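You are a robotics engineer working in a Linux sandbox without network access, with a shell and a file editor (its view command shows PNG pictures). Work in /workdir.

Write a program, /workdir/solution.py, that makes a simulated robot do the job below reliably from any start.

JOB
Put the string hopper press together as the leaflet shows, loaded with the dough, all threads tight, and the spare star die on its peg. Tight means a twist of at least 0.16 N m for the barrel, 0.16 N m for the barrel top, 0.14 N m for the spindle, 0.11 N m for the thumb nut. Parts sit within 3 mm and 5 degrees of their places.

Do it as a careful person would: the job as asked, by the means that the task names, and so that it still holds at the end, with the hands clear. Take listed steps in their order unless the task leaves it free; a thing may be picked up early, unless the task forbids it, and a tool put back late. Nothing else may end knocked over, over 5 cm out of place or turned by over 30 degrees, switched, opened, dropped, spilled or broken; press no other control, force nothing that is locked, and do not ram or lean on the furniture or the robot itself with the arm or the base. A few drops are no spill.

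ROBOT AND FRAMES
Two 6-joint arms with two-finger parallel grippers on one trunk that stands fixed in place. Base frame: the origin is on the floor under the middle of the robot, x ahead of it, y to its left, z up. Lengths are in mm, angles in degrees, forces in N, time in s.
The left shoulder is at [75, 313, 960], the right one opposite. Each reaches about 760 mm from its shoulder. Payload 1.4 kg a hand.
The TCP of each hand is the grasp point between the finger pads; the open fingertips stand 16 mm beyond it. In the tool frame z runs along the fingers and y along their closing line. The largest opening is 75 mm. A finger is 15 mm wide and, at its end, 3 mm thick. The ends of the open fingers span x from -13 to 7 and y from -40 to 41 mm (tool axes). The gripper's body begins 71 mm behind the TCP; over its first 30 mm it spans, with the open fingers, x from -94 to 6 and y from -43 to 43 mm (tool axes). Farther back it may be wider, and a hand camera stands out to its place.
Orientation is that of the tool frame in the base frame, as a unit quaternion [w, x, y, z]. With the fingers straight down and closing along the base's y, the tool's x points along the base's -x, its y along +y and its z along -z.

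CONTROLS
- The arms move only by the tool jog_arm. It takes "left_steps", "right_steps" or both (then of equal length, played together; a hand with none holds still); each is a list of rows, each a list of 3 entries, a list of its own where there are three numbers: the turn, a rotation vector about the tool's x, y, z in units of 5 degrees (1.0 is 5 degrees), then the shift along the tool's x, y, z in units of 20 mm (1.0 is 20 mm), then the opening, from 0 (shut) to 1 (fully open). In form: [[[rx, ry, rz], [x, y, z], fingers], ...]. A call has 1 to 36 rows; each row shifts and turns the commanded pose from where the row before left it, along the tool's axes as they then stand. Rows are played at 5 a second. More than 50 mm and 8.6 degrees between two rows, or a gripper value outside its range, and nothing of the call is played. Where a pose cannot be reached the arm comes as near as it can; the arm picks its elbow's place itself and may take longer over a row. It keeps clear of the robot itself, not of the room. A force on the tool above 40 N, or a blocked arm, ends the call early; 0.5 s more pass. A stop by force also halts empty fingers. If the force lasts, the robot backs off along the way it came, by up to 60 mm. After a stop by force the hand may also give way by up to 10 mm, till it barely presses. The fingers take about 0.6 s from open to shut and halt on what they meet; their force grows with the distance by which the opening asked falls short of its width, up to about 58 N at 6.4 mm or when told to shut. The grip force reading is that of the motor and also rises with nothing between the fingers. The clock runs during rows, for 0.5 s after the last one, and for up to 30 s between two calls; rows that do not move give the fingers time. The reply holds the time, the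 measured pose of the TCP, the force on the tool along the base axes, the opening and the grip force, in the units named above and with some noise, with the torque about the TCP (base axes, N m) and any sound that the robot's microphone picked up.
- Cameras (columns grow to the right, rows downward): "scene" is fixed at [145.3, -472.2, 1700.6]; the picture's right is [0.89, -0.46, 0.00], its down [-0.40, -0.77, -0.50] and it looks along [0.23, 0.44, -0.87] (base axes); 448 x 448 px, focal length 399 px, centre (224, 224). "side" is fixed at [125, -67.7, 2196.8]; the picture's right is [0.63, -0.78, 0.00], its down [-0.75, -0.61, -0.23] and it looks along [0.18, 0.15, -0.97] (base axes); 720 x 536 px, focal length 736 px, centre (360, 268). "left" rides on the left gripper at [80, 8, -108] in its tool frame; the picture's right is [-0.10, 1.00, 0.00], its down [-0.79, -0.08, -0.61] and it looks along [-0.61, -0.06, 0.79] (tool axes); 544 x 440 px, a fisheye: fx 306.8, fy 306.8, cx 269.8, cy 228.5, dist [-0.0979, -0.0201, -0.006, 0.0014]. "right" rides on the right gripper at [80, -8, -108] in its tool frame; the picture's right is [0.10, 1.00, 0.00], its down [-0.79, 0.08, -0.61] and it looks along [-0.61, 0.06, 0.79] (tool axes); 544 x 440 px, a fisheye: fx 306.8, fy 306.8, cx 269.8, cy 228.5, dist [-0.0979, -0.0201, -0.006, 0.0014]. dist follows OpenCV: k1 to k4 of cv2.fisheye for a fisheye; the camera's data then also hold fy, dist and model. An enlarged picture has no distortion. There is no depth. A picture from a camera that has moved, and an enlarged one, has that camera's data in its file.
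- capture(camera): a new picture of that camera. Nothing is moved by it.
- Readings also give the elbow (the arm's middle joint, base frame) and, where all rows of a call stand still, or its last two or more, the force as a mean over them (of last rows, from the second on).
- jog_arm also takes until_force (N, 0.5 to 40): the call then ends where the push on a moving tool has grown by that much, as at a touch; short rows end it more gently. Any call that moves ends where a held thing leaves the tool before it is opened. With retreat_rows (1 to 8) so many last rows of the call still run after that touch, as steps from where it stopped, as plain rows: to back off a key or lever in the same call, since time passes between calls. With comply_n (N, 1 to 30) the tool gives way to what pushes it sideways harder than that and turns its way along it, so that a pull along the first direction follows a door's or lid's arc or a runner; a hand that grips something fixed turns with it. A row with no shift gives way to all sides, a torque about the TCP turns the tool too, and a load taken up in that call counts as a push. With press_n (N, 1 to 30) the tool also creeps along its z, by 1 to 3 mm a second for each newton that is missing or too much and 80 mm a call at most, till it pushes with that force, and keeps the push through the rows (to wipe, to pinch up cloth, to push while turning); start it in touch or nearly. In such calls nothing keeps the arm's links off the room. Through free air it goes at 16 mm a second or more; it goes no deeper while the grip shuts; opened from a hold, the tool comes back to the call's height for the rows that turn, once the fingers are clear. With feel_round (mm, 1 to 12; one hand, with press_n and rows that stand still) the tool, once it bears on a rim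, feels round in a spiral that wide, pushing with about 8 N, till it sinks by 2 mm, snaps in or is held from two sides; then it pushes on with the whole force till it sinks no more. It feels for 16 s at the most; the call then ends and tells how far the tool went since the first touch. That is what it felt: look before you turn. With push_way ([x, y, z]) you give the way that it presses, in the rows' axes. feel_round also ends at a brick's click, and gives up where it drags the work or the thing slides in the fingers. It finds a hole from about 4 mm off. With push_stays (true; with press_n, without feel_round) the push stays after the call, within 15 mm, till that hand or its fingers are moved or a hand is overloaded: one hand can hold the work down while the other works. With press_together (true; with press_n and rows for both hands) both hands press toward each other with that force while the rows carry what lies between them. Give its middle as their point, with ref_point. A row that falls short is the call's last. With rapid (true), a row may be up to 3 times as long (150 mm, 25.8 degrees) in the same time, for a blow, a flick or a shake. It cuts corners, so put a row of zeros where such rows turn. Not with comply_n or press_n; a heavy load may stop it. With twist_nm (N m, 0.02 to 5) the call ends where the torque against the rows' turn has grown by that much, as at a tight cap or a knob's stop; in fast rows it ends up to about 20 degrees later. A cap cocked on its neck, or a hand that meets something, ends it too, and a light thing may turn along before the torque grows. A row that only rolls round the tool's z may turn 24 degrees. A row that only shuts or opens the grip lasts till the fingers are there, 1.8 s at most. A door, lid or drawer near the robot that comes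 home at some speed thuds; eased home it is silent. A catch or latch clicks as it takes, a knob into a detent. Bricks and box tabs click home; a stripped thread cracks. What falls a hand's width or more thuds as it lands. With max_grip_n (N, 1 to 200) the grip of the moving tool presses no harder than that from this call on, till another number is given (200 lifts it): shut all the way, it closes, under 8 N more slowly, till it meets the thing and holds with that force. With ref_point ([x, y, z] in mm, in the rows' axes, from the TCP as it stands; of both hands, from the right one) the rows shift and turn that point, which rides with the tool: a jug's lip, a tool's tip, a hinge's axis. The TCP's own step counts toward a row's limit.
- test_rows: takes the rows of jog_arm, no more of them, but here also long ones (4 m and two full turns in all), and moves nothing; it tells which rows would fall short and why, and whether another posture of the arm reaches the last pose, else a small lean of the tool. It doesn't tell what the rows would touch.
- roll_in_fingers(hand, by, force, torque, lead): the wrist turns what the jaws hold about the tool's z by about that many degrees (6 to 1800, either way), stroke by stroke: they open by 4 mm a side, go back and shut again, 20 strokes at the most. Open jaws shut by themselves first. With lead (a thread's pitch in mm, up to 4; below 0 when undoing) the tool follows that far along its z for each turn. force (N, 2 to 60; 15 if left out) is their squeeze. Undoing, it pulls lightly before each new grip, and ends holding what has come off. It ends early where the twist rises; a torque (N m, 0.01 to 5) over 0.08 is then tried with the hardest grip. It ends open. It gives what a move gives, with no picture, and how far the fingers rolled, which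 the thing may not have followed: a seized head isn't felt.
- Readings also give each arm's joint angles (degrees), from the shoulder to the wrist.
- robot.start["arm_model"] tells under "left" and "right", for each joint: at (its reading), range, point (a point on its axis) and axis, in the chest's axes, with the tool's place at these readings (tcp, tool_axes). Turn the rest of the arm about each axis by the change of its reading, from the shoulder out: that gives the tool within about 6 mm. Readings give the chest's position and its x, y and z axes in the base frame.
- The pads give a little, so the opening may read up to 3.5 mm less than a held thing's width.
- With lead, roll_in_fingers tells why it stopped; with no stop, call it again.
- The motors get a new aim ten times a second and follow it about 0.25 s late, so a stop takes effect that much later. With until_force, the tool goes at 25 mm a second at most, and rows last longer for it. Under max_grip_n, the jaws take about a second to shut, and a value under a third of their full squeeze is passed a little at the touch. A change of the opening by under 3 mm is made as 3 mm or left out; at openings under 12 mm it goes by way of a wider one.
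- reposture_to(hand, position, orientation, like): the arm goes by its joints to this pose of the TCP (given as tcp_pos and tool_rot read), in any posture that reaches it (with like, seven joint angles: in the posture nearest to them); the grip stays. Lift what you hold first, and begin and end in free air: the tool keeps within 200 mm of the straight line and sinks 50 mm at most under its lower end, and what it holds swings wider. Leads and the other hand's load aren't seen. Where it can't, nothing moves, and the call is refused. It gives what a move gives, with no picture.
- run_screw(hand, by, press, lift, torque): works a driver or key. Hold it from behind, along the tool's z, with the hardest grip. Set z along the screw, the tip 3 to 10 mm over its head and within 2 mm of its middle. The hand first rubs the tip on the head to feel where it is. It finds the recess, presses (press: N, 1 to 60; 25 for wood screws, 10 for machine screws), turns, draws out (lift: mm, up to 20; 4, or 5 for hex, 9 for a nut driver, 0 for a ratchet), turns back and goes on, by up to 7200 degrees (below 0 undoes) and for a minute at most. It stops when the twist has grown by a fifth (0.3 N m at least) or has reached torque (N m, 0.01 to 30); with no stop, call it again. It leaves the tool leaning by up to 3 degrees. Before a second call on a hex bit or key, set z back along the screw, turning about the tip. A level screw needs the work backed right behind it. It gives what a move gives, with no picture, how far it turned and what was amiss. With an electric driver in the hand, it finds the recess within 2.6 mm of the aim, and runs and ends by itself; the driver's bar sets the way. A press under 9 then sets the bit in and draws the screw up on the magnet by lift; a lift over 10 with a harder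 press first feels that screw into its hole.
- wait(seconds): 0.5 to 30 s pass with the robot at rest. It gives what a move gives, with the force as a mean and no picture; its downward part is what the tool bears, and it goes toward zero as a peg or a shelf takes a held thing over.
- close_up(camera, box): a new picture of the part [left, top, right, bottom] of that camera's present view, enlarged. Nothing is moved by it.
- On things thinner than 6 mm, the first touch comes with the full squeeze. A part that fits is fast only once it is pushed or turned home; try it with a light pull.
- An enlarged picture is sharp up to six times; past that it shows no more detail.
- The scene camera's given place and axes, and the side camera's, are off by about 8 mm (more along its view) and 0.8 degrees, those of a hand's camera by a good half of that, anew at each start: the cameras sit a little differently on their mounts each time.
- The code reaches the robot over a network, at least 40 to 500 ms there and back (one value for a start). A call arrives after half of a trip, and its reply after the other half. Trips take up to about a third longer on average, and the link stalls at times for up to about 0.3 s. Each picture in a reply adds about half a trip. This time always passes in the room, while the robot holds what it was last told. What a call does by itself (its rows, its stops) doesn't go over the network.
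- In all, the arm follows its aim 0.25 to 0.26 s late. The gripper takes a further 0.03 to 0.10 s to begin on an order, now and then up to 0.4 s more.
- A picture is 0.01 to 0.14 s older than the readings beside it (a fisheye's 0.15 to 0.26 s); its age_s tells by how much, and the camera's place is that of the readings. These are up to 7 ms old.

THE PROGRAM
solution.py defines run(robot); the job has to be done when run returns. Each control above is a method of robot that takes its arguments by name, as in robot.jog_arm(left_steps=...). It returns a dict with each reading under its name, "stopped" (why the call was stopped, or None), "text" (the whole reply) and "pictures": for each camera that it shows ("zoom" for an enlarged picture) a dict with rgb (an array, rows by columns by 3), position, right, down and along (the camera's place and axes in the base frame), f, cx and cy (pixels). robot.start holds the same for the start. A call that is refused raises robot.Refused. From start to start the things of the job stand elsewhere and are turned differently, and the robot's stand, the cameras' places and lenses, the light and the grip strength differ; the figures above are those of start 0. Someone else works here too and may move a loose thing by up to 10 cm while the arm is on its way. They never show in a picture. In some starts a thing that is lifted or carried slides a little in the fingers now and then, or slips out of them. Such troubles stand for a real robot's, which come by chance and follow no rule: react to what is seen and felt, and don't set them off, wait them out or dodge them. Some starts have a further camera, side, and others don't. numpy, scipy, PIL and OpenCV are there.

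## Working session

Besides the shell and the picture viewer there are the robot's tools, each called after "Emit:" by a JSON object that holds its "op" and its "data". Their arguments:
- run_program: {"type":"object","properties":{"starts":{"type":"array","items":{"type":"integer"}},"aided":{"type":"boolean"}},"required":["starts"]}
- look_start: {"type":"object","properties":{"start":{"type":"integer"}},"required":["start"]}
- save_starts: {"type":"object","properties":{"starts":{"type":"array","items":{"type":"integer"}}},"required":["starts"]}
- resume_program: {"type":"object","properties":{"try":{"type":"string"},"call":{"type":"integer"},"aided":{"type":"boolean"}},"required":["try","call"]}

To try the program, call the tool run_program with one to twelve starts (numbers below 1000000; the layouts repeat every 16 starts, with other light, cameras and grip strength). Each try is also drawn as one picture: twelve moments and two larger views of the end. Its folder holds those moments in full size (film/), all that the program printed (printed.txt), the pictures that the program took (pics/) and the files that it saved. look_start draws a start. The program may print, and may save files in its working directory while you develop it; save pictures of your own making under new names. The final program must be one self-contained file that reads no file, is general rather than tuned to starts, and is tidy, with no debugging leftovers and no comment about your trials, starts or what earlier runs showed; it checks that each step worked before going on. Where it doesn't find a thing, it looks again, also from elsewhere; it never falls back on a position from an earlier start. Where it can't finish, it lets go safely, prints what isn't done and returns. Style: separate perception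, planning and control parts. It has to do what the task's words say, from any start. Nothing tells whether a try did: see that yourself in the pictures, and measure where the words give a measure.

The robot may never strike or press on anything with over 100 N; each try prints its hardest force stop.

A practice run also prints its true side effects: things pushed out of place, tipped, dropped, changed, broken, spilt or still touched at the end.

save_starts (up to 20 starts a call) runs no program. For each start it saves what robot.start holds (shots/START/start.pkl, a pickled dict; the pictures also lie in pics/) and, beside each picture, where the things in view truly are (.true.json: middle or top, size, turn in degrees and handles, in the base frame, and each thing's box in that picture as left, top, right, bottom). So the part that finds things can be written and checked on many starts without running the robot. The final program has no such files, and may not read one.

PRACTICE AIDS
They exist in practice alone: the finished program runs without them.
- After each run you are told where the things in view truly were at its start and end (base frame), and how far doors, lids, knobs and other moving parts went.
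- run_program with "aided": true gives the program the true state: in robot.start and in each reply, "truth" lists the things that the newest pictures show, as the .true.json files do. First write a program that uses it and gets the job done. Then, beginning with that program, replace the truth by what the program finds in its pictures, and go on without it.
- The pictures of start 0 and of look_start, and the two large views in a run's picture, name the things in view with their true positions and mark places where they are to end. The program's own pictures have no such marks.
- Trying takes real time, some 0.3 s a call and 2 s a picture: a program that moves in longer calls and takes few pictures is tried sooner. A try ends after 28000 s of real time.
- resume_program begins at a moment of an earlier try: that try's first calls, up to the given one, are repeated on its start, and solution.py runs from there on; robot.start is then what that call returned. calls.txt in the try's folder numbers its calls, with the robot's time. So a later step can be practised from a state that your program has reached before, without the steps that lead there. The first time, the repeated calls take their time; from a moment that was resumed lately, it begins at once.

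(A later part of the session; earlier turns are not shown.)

View /workdir/runs/071_start113/film.png

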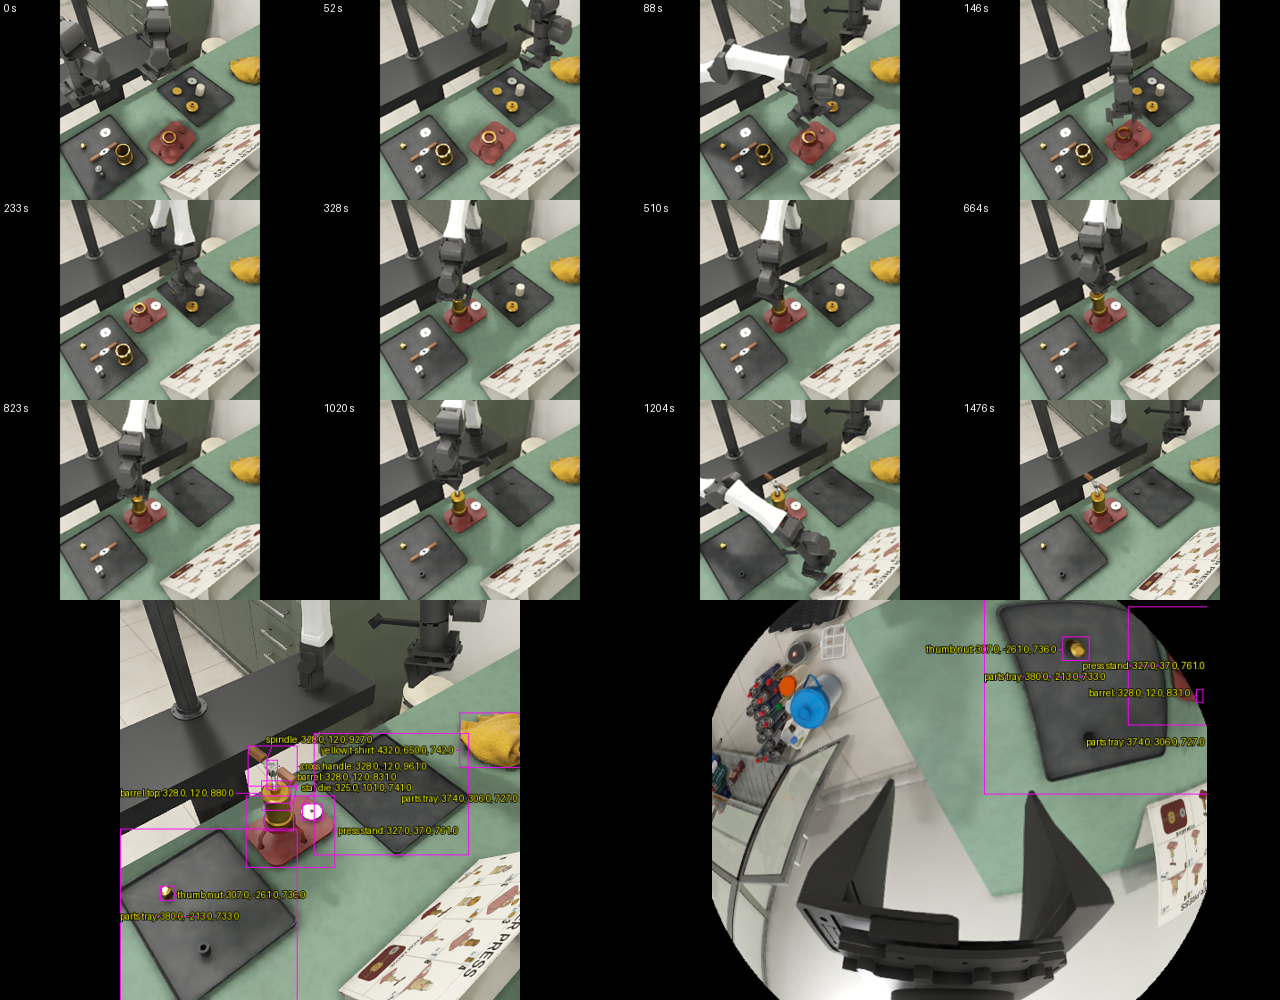

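```bash
cd /workdir; cat src/32_search.py src/36_world.py
```

```text
# ======================================================================
# Perception: searching a picture for a part
# ======================================================================

WORK_AREA = ((120.0, 800.0), (-560.0, 640.0))       # what the arms can reach of the table
CLOSE = 2.0     # pixels for a millimetre, from which a part's edges alone tell what it is
SURE = 0.5      # the score over which a sighting needs no other to bear it out


def in_work_area(point):
    return all(low < value < high for value, (low, high) in zip(point, WORK_AREA))


def waiting(kind, frame):
    """The part as it waits to be taken."""
    holder = () if has_fallen(frame) else kind.holder
    return Group([*kind.shapes, Group(holder, blank=True)], frame)


def match_colour(view, kind, body, reach=0):
    """Slides the part's silhouette by up to reach pixels to where its colour fills it and ends.

    Returns a score of at most 1, and the shift.
    """
    patch = () if has_fallen(body.pose) else kind.patch
    shape = view.silhouette(Group(patch or kind.shapes, body.pose))
    left, top, width, height = cv2.boundingRect(shape)
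    rim = max(2, int(0.12 * np.sqrt(shape.sum())))
    if not 12 < shape.sum() < 0.5 * shape.size:
        return 0.0, np.zeros(2)
    pad = rim + reach

    def window(image, margin):
        image = cv2.copyMakeBorder(image, pad, pad, pad, pad, cv2.BORDER_CONSTANT, value=0)
        return image[top + pad - margin:top + pad + height + margin,
                     left + pad - margin:left + pad + width + margin].astype(np.float32)

    inner = window(shape, rim)
    brush = cv2.getStructuringElement(cv2.MORPH_ELLIPSE, (2 * rim + 1, 2 * rim + 1))
    outer = cv2.dilate(inner, brush) - inner
    seen = window(1 - view.blind, pad)
    colour = window(view.colour(*kind.colours), pad) * seen
    filled, spilt = (cv2.matchTemplate(colour, mask, cv2.TM_CCORR) / np.maximum(
        cv2.matchTemplate(seen, mask, cv2.TM_CCORR), 0.75 * mask.sum()) for mask in (inner, outer))
    _, score, _, place = cv2.minMaxLoc(filled - spilt)
    return score, np.array(place, float) - reach


def colour_candidates(view, kind, table, lean=0):
    """Poses at which patches of the part's colour could be the part, the likeliest first."""
    mask = (view.colour(kind.colours[0]) * (1 - view.blind) > 0.5).astype(np.uint8)
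    mask = cv2.morphologyEx(mask, cv2.MORPH_CLOSE, np.ones((3, 3)))
    _, _, stats, middles = cv2.connectedComponentsWithStats(mask)
    lying, found = pose(turn=(0, lean, 0)), []
    share = 0.2 if kind.name == STAND.name else 0.5 if lean else 0.7
    core = apply(lying, UP * kind.height * share)       # where the patch's middle lies on it
    level = table + core[2] + (TRAY_FLOOR - footing(kind, lying)[2] if lean else kind.rest)
    period = 360 if lean % 180 else kind.period
    for (_, _, width, height, area), middle in zip(stats[1:], middles[1:]):
        spot = view.on_level(middle, level)[0]
        size = view.scale(spot) * kind.radius
        largest = 3 * size + 60 * view.scale(spot)
        if not in_work_area(spot) or not 0.1 * size < np.sqrt(area) < largest:
            continue
        tried = []
        for yaw in np.arange(0, period, 12) if period > 90 else [0]:
            place = spot
            for reach in (int(max(width / 2, height / 2, size)), 3, 0):
                frame = upright(*place, yaw) @ shifted(lying, -core)
                if reach:
                    score, shift = match_colour(view, kind, Group([], frame), reach)
                    place = view.on_level(view.project(place) + shift, level)[0]
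                if score < 0.2:
                    break
            tried.append((score, frame))
        found += sorted(tried, key=lambda item: -item[0])[:3]
    return [frame for score, frame in sorted(found, key=lambda item: -item[0]) if score > 0.25]


def rate_sighting(view, kind, frame):
    """How well edges and colour bear out that the part is at this pose, from 0 to 1."""
    body = waiting(kind, frame)
    colour = match_colour(view, kind, body, 1)[0]
    if view.scale(body.position) > CLOSE:
        return Outline(view, body, view.screens).support() * ramp(colour, 0, 0.5)
    score = Outline(view, body, view.screens).support(1.2) * colour
    if kind.pierced is not None and not has_fallen(frame):
        middle, beside = (view.sample(view.project(apply(frame, points))).mean(1) for points in (
            [UP * kind.height], [UP * kind.height + 0.6 * kind.grip.width / 2 * heading(angle)
                                 for angle in range(0, 360, 45)]))
        dark = ramp(np.median(beside) - middle[0], 10, 30)
        score *= 0.5 + 0.5 * (dark if kind.pierced else 1 - dark)
    return max(score, 0)


def search(view, kind, table, upset=False):
    """Poses at which a loose part may be, each after its score. If upset, it may lie anyhow."""
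    found, rocking = [], 8 if upset else 0.5
    for lean in (0, *kind.leans) if upset else (0,):
        spread = (15, 15, 5, rocking, rocking, 10 if lean or kind.period > 90 else 0.01)
        frames = colour_candidates(view, kind, table, lean)[:4]
        if lean % 180:      # its colour hardly tells which way round a lying part is
            frames += [turned(frame, UP * 180, footing(kind, frame)) for frame in frames[:2]]
        for frame in frames:
            reach = 20 if view.scale(frame[:3, 3]) > CLOSE else 5
            frame = fit_edges(view, waiting(kind, frame), spread, reach=reach).pose
            found.append((rate_sighting(view, kind, frame) * (0.92 if lean else 1), frame))
    return found


def search_stand(view, kind, table):
    """The score and the pose of the likeliest stand, with the camera's pose known only roughly.

    Its plate is first laid on the outline of the red patch, and then tried both ways round.
    """
    spread, patch, best = (25, 25, 22, 3.5, 3.5, 10), view.stencil(*kind.colours), (0.0, None)
    half_turn = turned(np.eye(4), UP * 180, np.array([PLATE[0], 0, 0]))
    for frame in colour_candidates(view, kind, table)[:6]:
        plate = Group([kind.shapes[0], Group(kind.shapes[1:], blank=True)], frame)
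        for flip in (np.eye(4), half_turn):
            plate.pose = frame = frame @ flip
            for _ in range(2):
                frame = fit_edges(patch, plate, spread, reach=20, start=frame).pose
            seen = fit_edges(view, waiting(kind, plate.pose), spread, reach=10, start=frame).pose
            best = max(best, (rate_sighting(view, kind, seen), seen), key=lambda item: item[0])
            if best[0] > 0.65:
                return best
    return best


@dataclass(eq=False)
class Sighting:
    """A place where a part seems to be."""

    kind: Kind
    pose: np.ndarray
    score: float = 1.0

    @property
    def middle(self):
        return apply(self.pose, UP * self.kind.height / 2)

    def repeats(self, other):
        return self.kind is other.kind and norm(self.middle - other.middle) < 20

    def covers(self, point):
        return waiting(self.kind, self.pose).distance([point])[0] < 5

    def excludes(self, other):
        """Whether the two cannot both be right."""
        room = max(25, 0.75 * (min(self.kind.radius, 31) + min(other.kind.radius, 31)))
        return (self.kind is other.kind or norm((self.middle - other.middle)[:2]) < room
                or self.covers(other.middle) or other.covers(self.middle))


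def best_reading(sightings):
    """The sightings that go together and are the surest as a whole."""
    if not sightings:
        return []
    one = np.eye(len(sightings))
    rivals = [one[i] + one[j] for i, a in enumerate(sightings) for j, b in enumerate(sightings[:i])
              if a.excludes(b)]
    chosen = milp([-sighting.score ** 3 for sighting in sightings], integrality=1,
                  constraints=LinearConstraint([*one, *rivals], ub=1)).x
    return [sighting for sighting, share in zip(sightings, chosen) if share > 0.5]


# How a part may slip in the fingers: by how much it drops, and by how much it pivots.
SLIPS = [(drop, pivot) for pivot in (0, -9, 9, -18, 18) for drop in (0, 7, -7)]


class World:
    """What is known of the table: the press so far, the loose parts, and the bare top."""

    CELL = 5.0

    def __init__(self, reckoner):
        self.reckoner = reckoner
        self.fitted = {}        # the parts in the press, with their poses in the stand's frame
        self.loose = {}         # the other parts, with their poses,
        self.trust = {}         # how sure these are,
        self.sightings = []     # all places where one seemed to be,
        self.refuted = []       # and those where it turned out not to be
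        self.homes = {}         # where each part was first taken from
        self.tried = []         # the places and bearings at which a hand has tried the present part
        axes = [np.arange(low, high, self.CELL) for low, high in WORK_AREA]
        self.cells = np.stack(np.meshgrid(*axes, indexing="ij"), -1)
        self.bare = np.zeros(self.cells.shape[:2], bool)

    @property
    def stand(self):
        return self.reckoner.stand

    @property
    def table(self):
        return self.reckoner.table

    def press(self, without=None, doubted=None):
        """The press as it stands. A doubted part hides what is behind it, but shows no edges."""
        return Group([*STAND.shapes, *(Group(kind.shapes, frame, blank=kind is doubted)
                                       for kind, frame in self.fitted.items()
                                       if kind is not without)], self.stand)

    def others(self, without=None):
        return [waiting(kind, frame) for kind, frame in self.loose.items() if kind is not without]

    def obstacles(self, without=None):
        return [*([] if without is STAND else [self.press(without)]), *self.others(without)]

    def map_bare_table(self, view):
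        points = np.c_[self.cells.reshape(-1, 2), np.full(self.bare.size, self.table)]
        green = pick_pixels(view.colour("green"), view.project(points))[:, 0] > 0.6
        steep = unit(view.eye - points)[:, 2] > 0.5
        self.bare |= (green & steep & view.shows(points)).reshape(self.bare.shape)

    def fix_hand(self, arm, view, doubted=None, slide=4.0, guess=None):
        """Finds the hand's pose against the press from a picture of it. Tells if that worked.

        If the press does not look as expected, it may have slid or turned on the table.
        """
        state = arm.side, arm.joints, arm.play
        guess, enough = (self.stand, 0.82) if guess is None else (guess, 0.9)

        def fit(start, slide, doubt=False):
            press = self.press(doubted=doubted)
            spread = self.reckoner.sight_model(*state)[1]
            if doubt:
                press.pose, spread = start, spread + np.diag([8, 8, 2, 0.5, 0.5, 5]) ** 2
            return fit_edges(view, press, spread, self.others(), slide, 20 if doubt else 14, start)

        seen = best = fit(self.stand, slide)
        for turn, slide in ((0, 4), (0, 20), (-12, 10), (12, 10), (-24, 10), (24, 10)):
            if best.support < enough:
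                other = fit(nudged(guess, np.r_[0, 0, 0, UP * turn]), slide, doubt=True)
                best = max(best, other, key=lambda fit: fit.support)
        if best.support > max(seen.support + 0.06, 0.7):
            self.reckoner.allow_for(*state, best.pose)
            seen = fit(best.pose, 0)
        if seen.support > 0.7:
            self.reckoner.take_in(*state, seen)
            arm.place_view(view)
        return seen.support > 0.7

    def fix_part(self, view, kind, slide=10.0):
        """Finds a loose part's exact pose from a close picture. Tells if it is there."""
        expected = waiting(kind, self.loose[kind])
        rocking = 0.4 if expected.pose[2, 2] == 1 else 4
        turning = 5 if kind.period > 90 or has_fallen(expected.pose) else 0.01
        spread = (slide, slide, 0.6 * slide, rocking, rocking, turning)
        seen = fit_in_depth(view, expected, spread, self.obstacles(kind), slide, 0.85)
        if kind is HANDLE:      # It looks much the same when it lies upside down.
            overturned = waiting(kind, expected.pose @ pose(UP * kind.height, (180, 0, 0)))
            other = fit_in_depth(view, overturned, spread, self.obstacles(kind), slide, 0.85)
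            seen = max(seen, other, key=lambda fit: fit.support + 0.04 * has_fallen(fit.pose))
        # From close by, polished steel shows the colours of its surroundings.
        coloured = (kind in (PISTON, SPINDLE) or slide < 5
                    or match_colour(view, kind, Group([], seen.pose), 2)[0] > 0.2)
        there = seen.support > (0.55 if coloured else 0.8)
        if there:
            self.loose[kind] = righted(seen.pose)
        return there

    def fix_height(self, view, kind):
        """Checks how far down its thread a part has come. Tells if it stands on the axis."""
        body = Group(kind.shapes, self.stand @ self.fitted[kind])
        seen = fit_edges(view, body, (0.3, 0.3, 3, 0.3, 0.3, 0.01), [self.press(kind)], reach=14)
        level = seen.pose[2, 3] - self.table
        if seen.support > 0.55 and abs(level - self.fitted[kind][2, 3]) > 0.8:
            self.fitted[kind][2, 3] = level - 0.3
        return seen.support > 0.55

    def find_in_seat(self, view, kind):
        """Where a part lies in or near its seat, or None; and whether it is truly seated."""
        seat = self.stand @ self.fitted[kind]
        if kind is DOUGH:
            return None, self.holds_dough(view)
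        spread = (1.5, 1.5, 3, 2, 2, 5 if kind is HANDLE else 0.01)
        body, press = Group(kind.shapes, seat), [self.press(kind)]
        seen = fit_edges(view, body, spread, press, reach=20)
        if seen.support < 0.55:
            seen = fit_in_depth(view, body, (10, 10, 6, 8, 8, spread[5]), press, 15, 0.85)
        if seen.support < 0.55:
            return None, False
        miss, sight = difference(seen.pose, seat), unit(seat[:3, 3] - view.eye)
        return seen.pose, (norm(np.cross(sight, miss[:3])) < 1.8 and abs(sight @ miss[:3]) < 4
                           and norm(miss[3:5]) < kind.rocking)

    def holds_dough(self, view):
        """Whether the dough's top shows deep in the barrel, with bare wall above it."""
        top, shares = DOUGH.seat[2] + DOUGH.height, []
        for radius, level in ((12, top), (22, top + 9)):
            circle = [radius * heading(angle) + UP * level for angle in range(0, 360, 10)]
            points = apply(self.stand, circle)
            points = points[view.shows(points) & ~self.press(DOUGH).hides(points, view.eye)]
            if len(points) < 4:
                return False
            shares.append(pick_pixels(view.colour("pale"), view.project(points)).mean())
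        return shares[0] > 0.5 > shares[1]

    def fix_square(self, view):
        """Finds how the spindle's square is turned, by the bearing of its level edges."""
        frame = fit_edges(view, Group(SPINDLE.shapes[:1], self.stand @ self.fitted[SPINDLE]),
                          (2, 2, 2, 0.3, 0.3, 0.01), slide=3, reach=10).pose
        square, stud = (view.silhouette(Group([disc(*size)], frame))
                        for size in ((6, 71.5, 79), (3.8, 79.5, 95)))
        pixels = np.argwhere(square > stud)[:, ::-1].astype(float)
        slopes = np.stack([view.sample(pixels + step, 1.4) - view.sample(pixels - step, 1.4)
                           for step in np.eye(2)], 1).sum(2)
        here, along = (view.on_level(pixels + step, frame[2, 3] + 76)
                       for step in (0, unit(slopes[:, ::-1] * (1, -1))))
        bearings = bearing((along - here).T)
        # Upright edges look like level ones that run along the line of sight.
        across = np.abs(wrap(bearings - bearing(frame[:3, 3] - view.eye), 180)) > 30
        weights = np.linalg.norm(slopes, axis=1) * across
        yaw = max(np.arange(0, 90, 0.5),
                  key=lambda yaw: weights @ np.exp(-(wrap(bearings - yaw, 90) / 3.5) ** 2))
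        self.fitted[SPINDLE] = upright(*SPINDLE.seat, yaw - yaw_of(self.stand))

    def find_stand(self, *views):
        """Searches pictures for the stand. Returns the pose that it seems to have, or None."""
        press = replace(STAND, shapes=self.press().shapes)
        for view in views:
            score, frame = search_stand(view, press, self.table)
            if score > 0.45:
                return frame
        return None

    def find_parts(self, view, upset=None):
        """Searches a picture for all loose parts, of which one may have fallen over."""
        for old in self.sightings:
            if norm(old.middle - view.eye) < 480 and view.shows(around(old.middle, 30)).all():
                old.score *= 0.7
        for kind in (kind for kind in PARTS if kind not in self.fitted):
            for score, frame in search(view, kind, self.table, kind is upset):
                far = ramp(norm(frame[:3, 3] - view.eye), 430, 750)
                new = Sighting(kind, righted(frame), score * (1 - 0.6 * far))
                new.score *= 0.6 ** sum(map(new.repeats, self.refuted))
                same = [new, *filter(new.repeats, self.sightings)]
                self.sightings = [other for other in self.sightings if other not in same]
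                self.sightings.append(max(same, key=lambda other: other.score))
        self.weigh_sightings()

    def examine(self, view, kind, upset=None):
        """Searches an enlarged picture of where a part seems to be, which bears that out or not."""
        score, frame = max([(0, None), *search(view, kind, self.table, kind is upset)],
                           key=lambda item: item[0])
        if score > SURE:
            self.sightings = [other for other in self.sightings if other.kind is not kind]
            self.sightings.append(Sighting(kind, righted(frame), score))
        else:
            self.refute(kind)
        self.weigh_sightings()

    def weigh_sightings(self):
        """Settles on the likeliest place for each loose part."""
        press = self.press()
        self.sightings = [other for other in self.sightings if other.score > 0.2
                          and press.distance([other.middle])[0] > min(0.6 * other.kind.radius, 9)]
        chosen = best_reading(self.sightings)
        self.loose = {sighting.kind: sighting.pose for sighting in chosen}
        self.trust = {sighting.kind: sighting.score for sighting in chosen}

    def knows(self, kind):
        return kind in self.loose and self.trust[kind] > SURE

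    def refute(self, kind):
        """A part is not where it was thought to be."""
        self.refuted.append(Sighting(kind, self.loose.pop(kind)))
        self.sightings = [other for other in self.sightings if not other.repeats(self.refuted[-1])]

    def rethink(self, view, kind):
        """A close picture does not show a part as expected. It may lie there another way up."""
        expected = Sighting(kind, self.loose[kind])
        self.refute(kind)
        found = [Sighting(kind, righted(frame), score)
                 for score, frame in search(view, kind, self.table, True)
                 if score > 0.7 and frame[:3, 2] @ expected.pose[:3, 2] < 0.98]
        found = [other for other in found if norm(other.middle - expected.middle) < 35]
        if found:
            self.restore(kind, max(found, key=lambda other: other.score).pose)

    def remove(self, kind):
        """A part has been taken from the table. Returns where it was."""
        taken = Sighting(kind, self.loose.pop(kind))
        self.sightings = [other for other in self.sightings if not other.excludes(taken)]
        self.homes.setdefault(kind, footing(kind, taken.pose))
        return taken.pose

    def level_places(self, kind):
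        """Places on the trays that are known to be level, since parts have stood there."""
        return [place for other, place in self.homes.items()
                if not other.holder and (other is kind or other.rest == TRAY_FLOOR)]

    def has_room(self, kind, points):
        """Whether a part could lie along these points, clear of the things and of their holders."""
        holders = [Group(other.holder, pose(place)) for other, place in self.homes.items()]
        return Group([*self.obstacles(kind), *holders]).distance(points).min() > 20

    def unseat(self, kind, place):
        """A part is not in its seat: it is higher on its thread, lies near by, or is gone."""
        seat = self.fitted.pop(kind)
        if place is not None:
            miss = difference(place, self.stand @ seat)
            if kind.pitch and norm(miss[:2]) < 3 and norm(miss[3:5]) < 6:
                self.fitted[kind] = shifted(seat, UP * miss[2])
            else:
                self.restore(kind, righted(place))

    def restore(self, kind, frame):
        """A part has been set down on the table."""
        self.loose[kind], self.trust[kind] = frame, 1.0
        self.sightings.append(Sighting(kind, frame))


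def fit_camera_mount(arm, view):
    """Corrects the camera's place on the hand by where it shows the fingers. Tells if it could."""
    hand, view.screens = view.screens[0], []
    about_camera = carry_twist(view.eye, hand.position)
    spread = about_camera @ np.diag([3, 3, 3, 0.3, 0.3, 0.3]) ** 2 @ about_camera.T
    seen = fit_in_depth(view, hand, spread, (), 12, 0.92)
    if seen.support > 0.8:
        arm.mount = inverse(seen.pose) @ view.pose
    arm.place_view(view)
    return seen.support > 0.8


def fit_hold(arm, view, obstacles=()):
    """Finds how the part sits in the fingers, also after it has slid. Tells if it could."""
    shapes, tip = view.screens.pop().shapes, apply(arm.tool, FINGERTIP)

    def fit(frame, spread, slide, reach):
        axes = carry_twist(tip, frame[:3, 3]) @ np.kron(np.eye(2), arm.tool[:3, :3])
        covariance = axes @ np.diag(np.square(spread)) @ axes.T
        return fit_edges(view, Group(shapes, frame), covariance, obstacles, slide, reach)

    def merit(seen):
        return seen.support - 0.004 * norm(difference(seen.pose, expected))

    expected = arm.tool @ arm.first_hold
    seen = best = fit(expected, (1.5, 1, 1.5, 1, 2, 2), 3, 14)
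    for drop, pivot in SLIPS:
        if merit(best) < 0.85:
            start = turned(shifted(expected, -UP * drop), pivot * arm.tool[:3, 1], tip)
            best = max(best, fit(start, (4, 1.5, 4, 1.5, 5, 2), 6, 20), key=merit)
    if merit(best) > merit(seen) + 0.05:
        seen = fit(best.pose, (4, 1.5, 4, 1.5, 5, 2), 0, 10)
        arm.first_hold = inverse(arm.tool) @ seen.pose
    if seen.support > 0.45:
        arm.hold = inverse(arm.tool) @ seen.pose
    arm.place_view(view)
    return seen.support > 0.45


def righted(frame):
    """The pose set quite upright if it leans no more than may be a fault of the fit."""
    return upright(*frame[:3, 3], yaw_of(frame)) if norm(lean_of(frame)) < 5 else frame


def around(point, radius):
    """Points that span a ball, for a picture to take in."""
    return point + radius * np.vstack([np.eye(3), -np.eye(3)])
```

```bash
cd /workdir; ls runs/071_start113/pics/*.png | xargs -n1 basename | tr '\n' ' '; cat dev/mont.py; cat dev/hooks.py | head -120; cat dev/full.py; cat dev/res.sh; cat dev/t22.py dev/t34.py
```

```text
000_left.png 000_right.png 000_scene.png 000_side.png 006_zoom.png 007_left.png 008_zoom.png 012_zoom.png 017_zoom.png 021_zoom.png 025_zoom.png 029_left.png 032_left.png 036_left.png 043_zoom.png 044_right.png 045_zoom.png 049_zoom.png 053_zoom.png 057_zoom.png 061_zoom.png 065_right.png 069_right.png 070_zoom.png 074_right.png 078_right.png 084_zoom.png 096_zoom.png 100_zoom.png 123_zoom.png 127_zoom.png 133_zoom.png 139_zoom.png 147_zoom.png 149_zoom.png 153_zoom.png 156_zoom.png 162_zoom.png 168_zoom.png 170_zoom.png 173_zoom.png 179_zoom.png 183_zoom.png 189_zoom.png 203_zoom.png 205_zoom.png 215_zoom.png 240_zoom.png 345_zoom.png 349_zoom.png 353_zoom.png 359_zoom.png 361_zoom.png 363_zoom.png 367_zoom.png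 372_zoom.png 379_zoom.png 384_zoom.png 389_zoom.png 391_zoom.png 396_zoom.png 401_zoom.png 407_zoom.png 412_zoom.png 419_zoom.png 422_zoom.png 424_zoom.png 431_zoom.png 454_zoom.png 491_zoom.png 497_zoom.png 503_zoom.png 508_zoom.png 511_zoom.png 514_zoom.png 523_zoom.png 545_zoom.png 568_zoom.png 607_zoom.png 608_zoom.png 614_zoom.png 620_zoom.png 626_zoom.png 628_zoom.png 630_zoom.png 640_zoom.png 642_zoom.png 645_zoom.png 648_zoom.png 649_zoom.png 651_zoom.png import cv2, numpy as np, sys
def mont(ims, n, w=None):
    if w: ims=[cv2.resize(i,(w,int(i.shape[0]*w/i.shape[1])),interpolation=cv2.INTER_AREA) for i in ims]
    H=max(i.shape[0] for i in ims); W=max(i.shape[1] for i in ims)
    out=np.zeros((H*((len(ims)+n-1)//n),W*n,3),np.uint8)
    for k,i in enumerate(ims): out[k//n*H:k//n*H+i.shape[0],k%n*W:k%n*W+i.shape[1]]=i
    return out
if __name__=='__main__':
    out=sys.argv[1]; n=int(sys.argv[2]); w=int(sys.argv[3])
    ims=[]
    for f in sys.argv[4:]:
        im=cv2.imread(f)
        if w: im=cv2.resize(im,(w,int(im.shape[0]*w/im.shape[1])),interpolation=cv2.INTER_AREA if w<im.shape[1] else cv2.INTER_CUBIC)
        cv2.putText(im,f.split('/')[-1][:-4],(3,14),0,0.45,(0,255,255),1); ims.append(im)
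    cv2.imwrite(out,mont(ims,n))


# ---------------- dev hooks (never part of the final program)
import pickle,time,os,traceback,json
RAW=open('raw.log','w',buffering=1)
np.set_printoptions(precision=2,suppress=True,linewidth=170)
LOG=open('dev.log','w',buffering=1);CALLS=[0];PIC=[0];T0=time.time();LAST={};SAVE_RAW=False
def log(*a): print('[%d]'%CALLS[0],*a,file=LOG)
def say(*a): log(*a);print(*a)
class Counting:
    def __init__(s,robot): s._r=robot;s.start=robot.start;s.Refused=robot.Refused
    def __getattr__(s,n):
        f=getattr(s._r,n)
        def g(**k):
            r=f(**k);CALLS[0]+=1;LAST[n]=r
            for t in r.get('truth',[]) if isinstance(r.get('truth'),list) else []: LAST['T'+t['name']]=t
            extra=[l for l in r['text'].split('\n') if not l.startswith(('clock','left_','right_','chest','left joints','right joints','truth'))]
            if n not in('capture','close_up') and (r.get('stopped') or extra): log('TEXT',n,r.get('stopped'),extra)
            return r
        return g
def overlay(view,bodies):
    im=view.rgb[...,::-1].copy()
    for b in bodies:
        o=Outline(view,b,[x for x in [*view.screens,*bodies] if x is not b])
        if len(o)<1: continue
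        _,px,n=o.place();way,w=o.offsets(3)
        for p,a,b in zip(px,way,w):
            cv2.circle(im,tuple(np.round(p*16).astype(int)),12,(255,255,0) if b>0 and abs(a)<1.5 else (255,0,255),-1,cv2.LINE_AA,4)
    return im[::-1,::-1].copy()
_fit=fit_edges
def fit_edges(view,expected,spread,obstacles=(),slide=0.0,reach=8.0,start=None):
    r=_fit(view,expected,spread,obstacles,slide,reach,start)
    import sys
    who=sys._getframe(1).f_code.co_name
    if who=='fit': who=sys._getframe(2).f_code.co_name
    if who!='search':
        if not hasattr(view,'n'): view.n=CALLS[0];view.drawn=[]
        view.drawn=[d for d in view.drawn if d[0]!=who]+[(who,Group(expected.shapes,r.pose))]
        sc=view.screens;view.screens=sc[:1];im=overlay(view,[d[1] for d in view.drawn]);view.screens=sc
        cv2.imwrite('v%04d.jpg'%view.n,im.astype(np.uint8),[1,92])
        log('fit',who,'sup %.2f'%r.support,'d',difference(r.pose,expected.pose),'sd',np.diag(r.covariance)**.5)
    return r
_note=Arm.note
def note(s,reply):
    j0=s.joints;_note(s,reply);import sys
    f=sys._getframe(2);who=f.f_code.co_name+'<'+f.f_back.f_code.co_name
    if sys._getframe(1).f_code.co_name=='look':
        who='LOOK'
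    log(s.side[0],who,'t%.0f'%reply['clock'],'tip',apply(s.tool,FINGERTIP).round(1),'lag',s.order-s.ease,'mv',s.joints-j0,'b',s.bias.round(1),'gap',s.gap,reply[s.side+'_grip_force'],'f',np.array(reply.get(s.side+'_mean force',reply[s.side+'_contact_force'])).round(1),'m',reply[s.side+'_moment'])
    RAW.write(json.dumps([CALLS[0],s.side,who,reply[s.side+'_joint angles'],reply[s.side+'_tcp_pos'],reply[s.side+'_tool_rot'],s.order.round(3).tolist(),s.joints.round(3).tolist()])+'\n')
Arm.note=note
KINDS={k.name:k for k in (STAND,*PARTS)}
ARMKEYS=('grip','first_hold','mount','joints','order','gap','asked_gap','play','hold','lens','source','mishaps','bias')
def dump(job,name):
    w=job.world;r=w.reckoner
    d=dict(calls=CALLS[0],homes={k.name:v for k,v in w.homes.items()},sightings=[(x.kind.name,x.pose,x.score) for x in w.sightings],trust={k.name:v for k,v in w.trust.items()},working=job.working.side,middle=job.middle,parked=[a.side for a in job.parked],rk=(r.errors,r.covariance,r.stand),fitted={k.name:v for k,v in w.fitted.items()},loose={k.name:v for k,v in w.loose.items()},bare=w.bare,
      arms={h:({k:(a.grip and vars(a.grip)) if k=='grip' else getattr(a,k) for k in ARMKEYS},a.held and a.held.name) for h,a in job.arms.items()},start={k:v for k,v in job.robot.start.items() if k!='truth'})
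    pickle.dump(d,open(name+'.pkl','wb'));log('CHECKPOINT',name,CALLS[0],'real %.0fs'%(time.time()-T0))
def restore(robot,path):
    d=pickle.load(open(path,'rb'));robot=Counting(robot);robot.start=d['start'];job=Job(robot);w=job.world;r=w.reckoner;CALLS[0]=d['calls']
    r.errors,r.covariance,r.stand=d['rk'];w.fitted={KINDS[k]:v for k,v in d['fitted'].items()};w.loose={KINDS[k]:v for k,v in d['loose'].items()};w.bare=d['bare']
    w.trust={k:d.get('trust',{}).get(k.name,.6) for k in PARTS}
    w.sightings=[Sighting(KINDS[k],p,c) for k,p,c in d.get('sightings',())]
    job.working=job.arms[d.get('working','right')];job.middle=d.get('middle',0);job.parked={job.arms[s] for s in d.get('parked',())}
    for h,(a,held) in d['arms'].items():
        for k,v in a.items():
            if k in ARMKEYS: setattr(job.arms[h],k,v)
        job.arms[h].held=held and KINDS[held];job.arms[h].grip=Grip(**a['grip']) if a.get('grip') else held and KINDS[held].grip
    w.homes={KINDS[k]:v for k,v in d.get('homes',{}).items()}
    return job
TRUE={'stand':'press stand','dough':'dough roll'}
def true(kind):
    t=LAST.get('T'+TRUE.get(kind.name,kind.name));return t and (t['centre'],t['foot_top_z'],t['yaw'],t['tilt'])
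def guarded(f):
    def run(robot):
        try: f(robot)
        except Exception: say(*[f"{f.name}:{f.lineno}" for f in traceback.extract_tb(__import__("sys").exc_info()[2])],traceback.format_exc().splitlines()[-1][:200])
    return run
def rel(kind):
    t=true(kind);s=true(STAND)
    if not t or not s: return 'no truth'
    ring=np.array(s[0][:2])+25*heading(s[2])[:2];seat=ring+kind.seat[0]*heading(s[2])[:2]
    return 'off %s z %d yaw %d tilt %d stand %s %d'%((np.array(t[0][:2])-seat).round(),t[1][0]-720,wrap(t[2]-s[2]),t[3],ring.round(),s[2])
_look=Arm.look;_place=Arm.place_view;JOB=[];RECS=open('looks.pkl','wb')
def record(s,v):
    if not JOB: return
    w=JOB[0].world
    pickle.dump(dict(n=CALLS[0],side=s.side,f=v.f,centre=v.centre,position=list(v.read),pose=v.pose,tool=s.tool,gap=s.gap,held=s.held and s.held.name,hold=s.hold,stand=w.stand,
      fitted={k.name:x for k,x in w.fitted.items()},loose={k.name:x for k,x in w.loose.items()},truth={k[1:]:t for k,t in LAST.items() if k[0]=='T'}),RECS);RECS.flush()
_vinit=View.__init__
def vinit(s,picture,frame=None): _vinit(s,picture,frame);s.read=picture['position']
View.__init__=vinit
def place(s,v): _place(s,v);record(s,v);return v
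Arm.place_view=place
_jinit=Job.__init__
def jinit(s,robot): _jinit(s,robot);JOB[:]=[s]
Job.__init__=jinit
def watch(name):
    f=getattr(Job,name)
    def g(s,*a,**k):
        kind=next((x for x in a if isinstance(x,Kind)),None) or next((x.held for x in a if isinstance(x,Arm)),None)
        try: r=f(s,*a,**k)
        except Trouble as t:
            log('TROUBLE',name,kind and kind.name,t,kind and true(kind));raise
        log('WATCH',name,kind and kind.name,'est z %.1f'%s.world.fitted[kind][2,3] if kind in s.world.fitted else '',kind and rel(kind),r if isinstance(r,(bool,float)) else '')
        if name in('fit','prepare','draw_stand_near','take','place'): dump(s,'cp%04d_%s_%s'%(CALLS[0],name,kind.name.split()[-1] if kind else ''))
        return r
    setattr(Job,name,g)
for _n in ('prepare','draw_stand_near','locate','take','bring','put_in','start_thread','place','confirm','see_thread','tighten','screw_home','fit','step_back','put_back','drag_stand','learn_arm'): watch(_n)
_fp=World.find_parts
def fp(s,v,u=None):
    _fp(s,v,u);log('CLAIMS',*['%s %.2f(%d)'%(k.name,s.trust[k],norm(f[:2,3]-true(k)[0][:2]) if true(k) else -1) for k,f in s.loose.items()])
World.find_parts=fp
_ex=World.examine
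def ex(s,v,k,u=None):
    _ex(s,v,k,u);f=s.loose.get(k)
    log('CLAIMS examine',k.name,f is not None and '%.2f lean %d bearing %d at %s'%(s.trust[k],norm(lean_of(f)),bearing(f[:3,2]),footing(k,f).round()),true(k))
    if f is not None: cv2.imwrite('v%04d.jpg'%CALLS[0],overlay(v,[Group(k.shapes,f)]))
World.examine=ex
_run=run
@guarded
def run(robot):
    _run(Counting(robot));say('calls',CALLS[0],'real %.0fs'%(time.time()-T0))
#!/bin/bash
# usage: dev/res.sh runs/X/cpNNNN_....pkl [last part word]  -> solution.py goes on from that checkpoint
cat > /workdir/dev/res_driver.py <<P
@guarded
def run(robot):
    job=restore(robot,'/workdir/$1');last='$2'
    todo=[k for k in PARTS if k not in job.world.fitted]
    if '_place_' in '$1': todo=[list(job.world.fitted)[-1]]+todo
    try:
        if '_prepare_' in '$1': job.draw_stand_near()
        for k in todo:
            job.world.tried.clear();job.persist('to fit the '+k.name,job.fit,k)
            if last and k.name.endswith(last): break
    except (Trouble,robot.Refused) as t: say('Stopped',t)
    job.withdraw();say('calls',CALLS[0])
P
/workdir/dev/build.sh dev/res_driver.py
from core import *
KINDS={k.name:k for k in (STAND,*PARTS)}
def load(path):
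    d=pickle.load(open(path,'rb'))
    class R: start=d['start']
    job=Job(R);w=job.world;r=w.reckoner;r.errors,r.covariance,r.stand=d['rk'];w.bare=d['bare'];w.loose={KINDS[k]:v for k,v in d['loose'].items()}
    w.fitted={KINDS[k]:v for k,v in d['fitted'].items()};w.homes={KINDS[k]:v for k,v in d.get('homes',{}).items()}
    for h in SIDES:
        for k,v in d['arms'][h][0].items(): k in ('mount','joints','order','play') and setattr(job.arms[h],k,v)
    return job
if __name__=='__main__':
    job=load('/workdir/runs/056_start35/cp0628_take_top.pkl');w=job.world
    a=job.arms['left'];print(a.chain.low,a.chain.high)
    print({k.name:v.round() for k,v in w.homes.items()})
    for arm in job.arms.values():
      for place in w.level_places(TOP):
        print(arm.side,place.round(),round(norm((place-arm.foot)[:2])))
        for dy in (-120,-105,-90,-60,0,60,90,105,120):
            ok=[t for t in range(-60,66,5) if rate_posture(w,arm,place+UP*26,outward(arm,place)+dy,t,75,35,TOP)<np.inf]
            print('  ',dy,ok and (min(ok),max(ok)),end='')
        print()
from core import *
KINDS={k.name:k for k in (STAND,*PARTS)}
def looks(run):
    f=open(f'/workdir/runs/{run}/looks.pkl','rb');L={}
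    while True:
        try: r=pickle.load(f)
        except EOFError: break
        L[r['n']]=r
    return L
def picture(run,r):
    for p in sorted(glob.glob(f'/workdir/runs/{run}/pics/*.json')):
        d=json.load(open(p))
        if 'position' in d and np.allclose(d['position'],r['position'],atol=0.06) and abs(d['f']-r['f'])<0.1 and np.allclose([d['cx']-.5,d['cy']-.5],r['centre'],atol=.1):
            d['rgb']=cv2.imread(p[:-5]+'.png')[...,::-1].copy();v=View(d,r['pose']);v.screens=[Group(hand_shapes(r['gap']),r['tool'])];return v
if __name__=='__main__':
    run='063_start36';L=looks(run);ims=[]
    for n in (99,102,103,112,113,123):
        r=L[n];v=picture(run,r);t=time.time()
        found=sorted(search(v,STAR_DIE,r['stand'][2,3],True),key=lambda x:-x[0])
        print(n,'%.1fs'%(time.time()-t),[('%.2f'%s,round(norm(lean_of(f))),round(bearing(f[:3,2])),f[:3,3].round().tolist()) for s,f in found[:4]])
        if found: cv2.imwrite(f'/tmp/o{n}.jpg',overlay(v,[Group(STAR_DIE.shapes,found[0][1])]))
```

```bash
cd /workdir; cd runs/071_start113/pics; python3 ../../../dev/mont.py /tmp/m.jpg 4 400 065_right.png 069_right.png 070_zoom.png 074_right.png 078_right.png 648_zoom.png 649_zoom.png 651_zoom.png
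```

```text
(no output)
```

View /tmp/m.jpg

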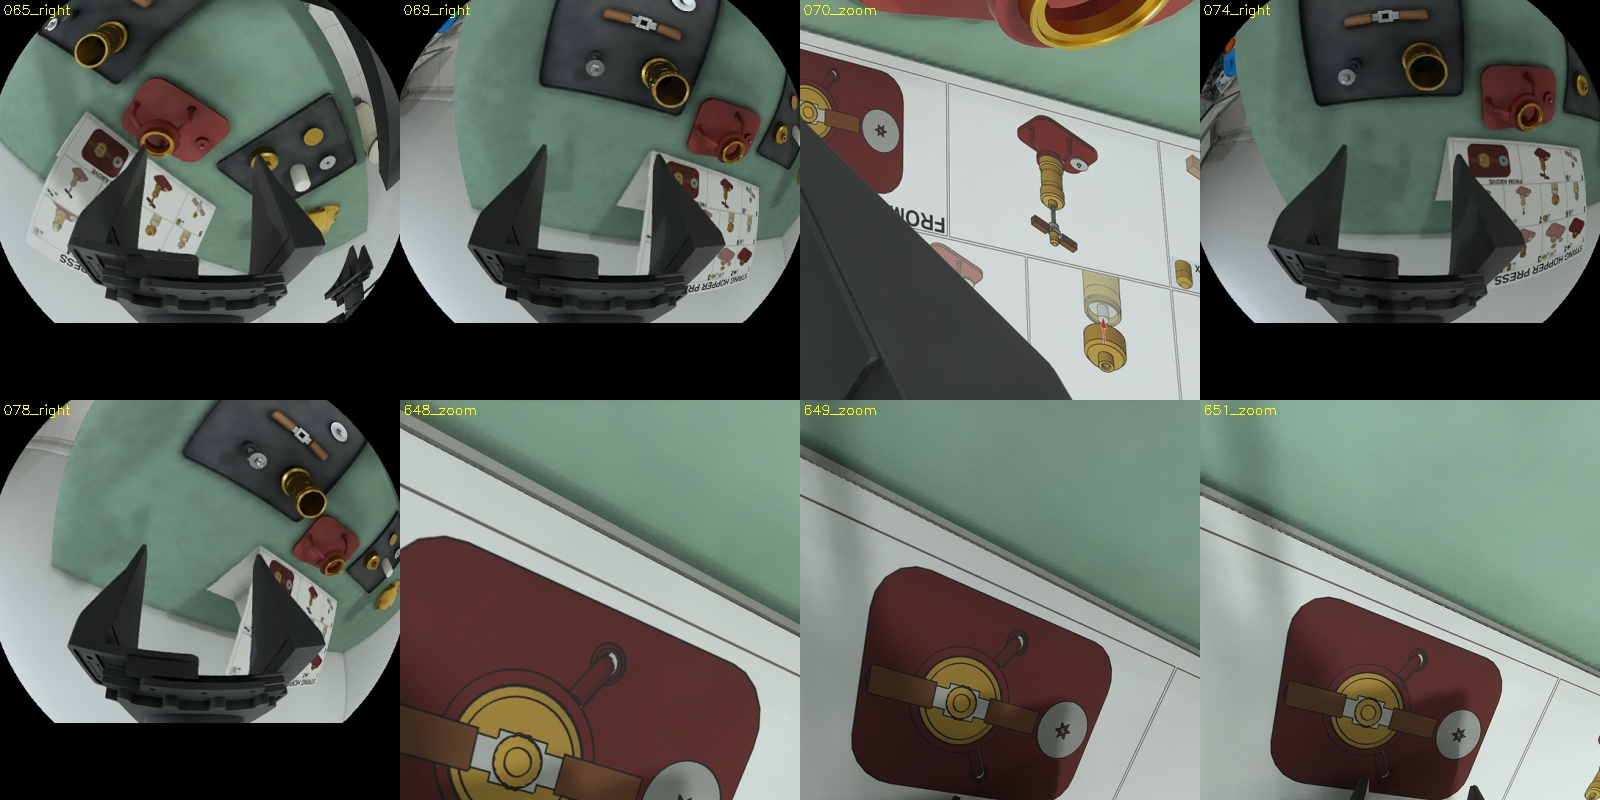

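```bash
cd /workdir; cd runs/071_start115/pics; ls *.png | tr '\n' ' '; grep -c . ../calls.txt
```

```text
000_left.png 000_right.png 000_scene.png 000_side.png 006_zoom.png 007_left.png 008_zoom.png 012_zoom.png 016_zoom.png 020_zoom.png 024_zoom.png 028_zoom.png 032_left.png 035_left.png 042_zoom.png 043_right.png 044_zoom.png 048_zoom.png 052_zoom.png 056_zoom.png 059_zoom.png 063_zoom.png 067_right.png 070_right.png 074_right.png 078_right.png 079_zoom.png 083_right.png 084_zoom.png 088_right.png 094_zoom.png 1002_left.png 1005_left.png 1008_left.png 1011_left.png 1019_right.png 1023_right.png 1026_right.png 1029_right.png 1032_right.png 1037_left.png 1040_left.png 1043_left.png 1046_left.png 1049_left.png 1057_right.png 1060_right.png 1063_right.png 1066_right.png 1069_right.png 1075_left.png 1078_left.png 1081_left.png 1084_left.png 1087_left.png 110_zoom.png 113_zoom.png 118_zoom.png 124_zoom.png 130_zoom.png 131_left.png 137_zoom.png 139_zoom.png 142_zoom.png 146_zoom.png 150_zoom.png 156_zoom.png 162_zoom.png 176_zoom.png 187_zoom.png 199_zoom.png 205_zoom.png 210_zoom.png 213_zoom.png 219_zoom.png 225_zoom.png 231_zoom.png 238_zoom.png 240_zoom.png 244_zoom.png 248_zoom.png 250_zoom.png 260_zoom.png 287_zoom.png 320_zoom.png 344_zoom.png 348_zoom.png 354_zoom.png 360_zoom.png 370_zoom.png 372_zoom.png 377_zoom.png 382_zoom.png 386_zoom.png 389_zoom.png 401_right.png 402_zoom.png 405_zoom.png 409_zoom.png 415_zoom.png 427_zoom.png 430_zoom.png 432_zoom.png 436_zoom.png 442_zoom.png 449_zoom.png 454_zoom.png 462_zoom.png 467_zoom.png 469_zoom.png 476_zoom.png 499_zoom.png 523_zoom.png 547_zoom.png 551_zoom.png 552_zoom.png 560_right.png 564_right.png 567_right.png 570_right.png 573_right.png 578_left.png 581_left.png 584_left.png 588_left.png 591_left.png 596_zoom.png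 597_zoom.png 603_right.png 606_right.png 610_right.png 611_zoom.png 614_right.png 617_right.png 622_left.png 625_left.png 628_left.png 631_left.png 635_left.png 640_zoom.png 641_zoom.png 647_right.png 650_right.png 653_right.png 656_right.png 660_right.png 665_left.png 668_left.png 671_left.png 674_left.png 677_left.png 683_zoom.png 684_zoom.png 692_zoom.png 698_right.png 701_right.png 704_right.png 707_right.png 710_right.png 711_zoom.png 717_left.png 720_left.png 723_left.png 726_left.png 729_left.png 737_right.png 740_right.png 743_right.png 747_right.png 750_right.png 755_left.png 758_left.png 761_left.png 764_left.png 767_left.png 775_right.png 778_right.png 782_right.png 785_right.png 788_right.png 793_left.png 796_left.png 799_left.png 802_left.png 803_zoom.png 806_left.png 814_right.png 818_right.png 821_right.png 824_right.png 827_right.png 832_left.png 835_left.png 838_left.png 841_left.png 844_left.png 852_right.png 856_right.png 859_right.png 862_right.png 865_right.png 870_left.png 873_left.png 876_left.png 879_left.png 882_left.png 888_zoom.png 889_zoom.png 896_zoom.png 902_right.png 905_right.png 908_right.png 911_right.png 914_right.png 919_left.png 922_left.png 925_left.png 929_left.png 932_left.png 937_zoom.png 938_zoom.png 944_right.png 947_right.png 950_right.png 953_right.png 956_right.png 961_left.png 964_left.png 967_left.png 971_left.png 974_left.png 982_right.png 985_right.png 988_right.png 991_right.png 994_right.png 999_left.png 1022
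```

View /workdir/runs/071_start115/film.png

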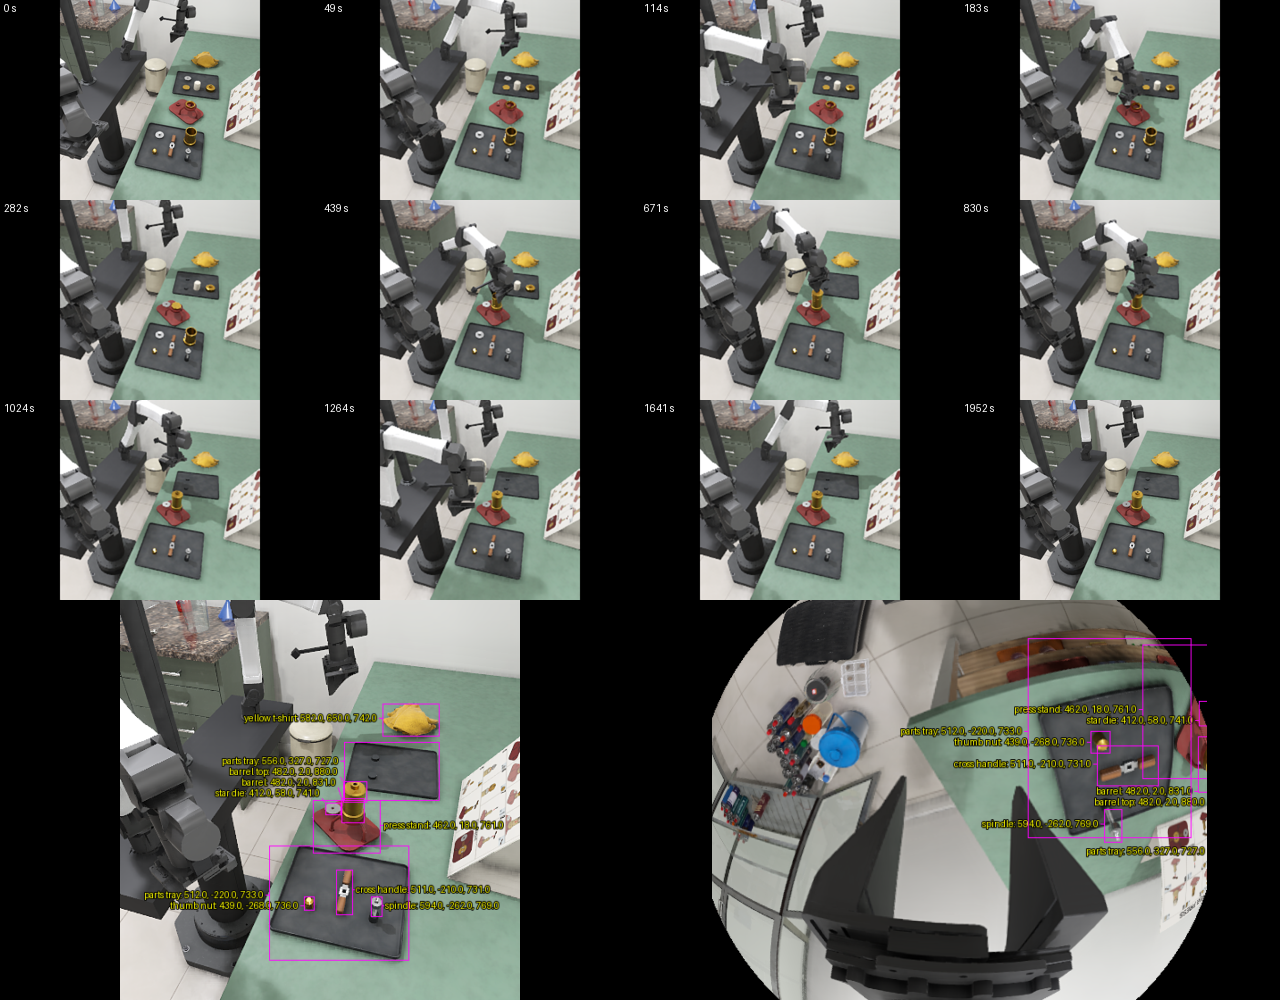

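```bash
cd /workdir; cd runs/071_start115/pics; python3 ../../../dev/mont.py /tmp/m.jpg 4 400 070_right.png 074_right.png 078_right.png 079_zoom.png 083_right.png 084_zoom.png 088_right.png 551_zoom.png 552_zoom.png 560_right.png 596_zoom.png 597_zoom.png 611_zoom.png 640_zoom.png 683_zoom.png 711_zoom.png
```

```text
(no output)
```

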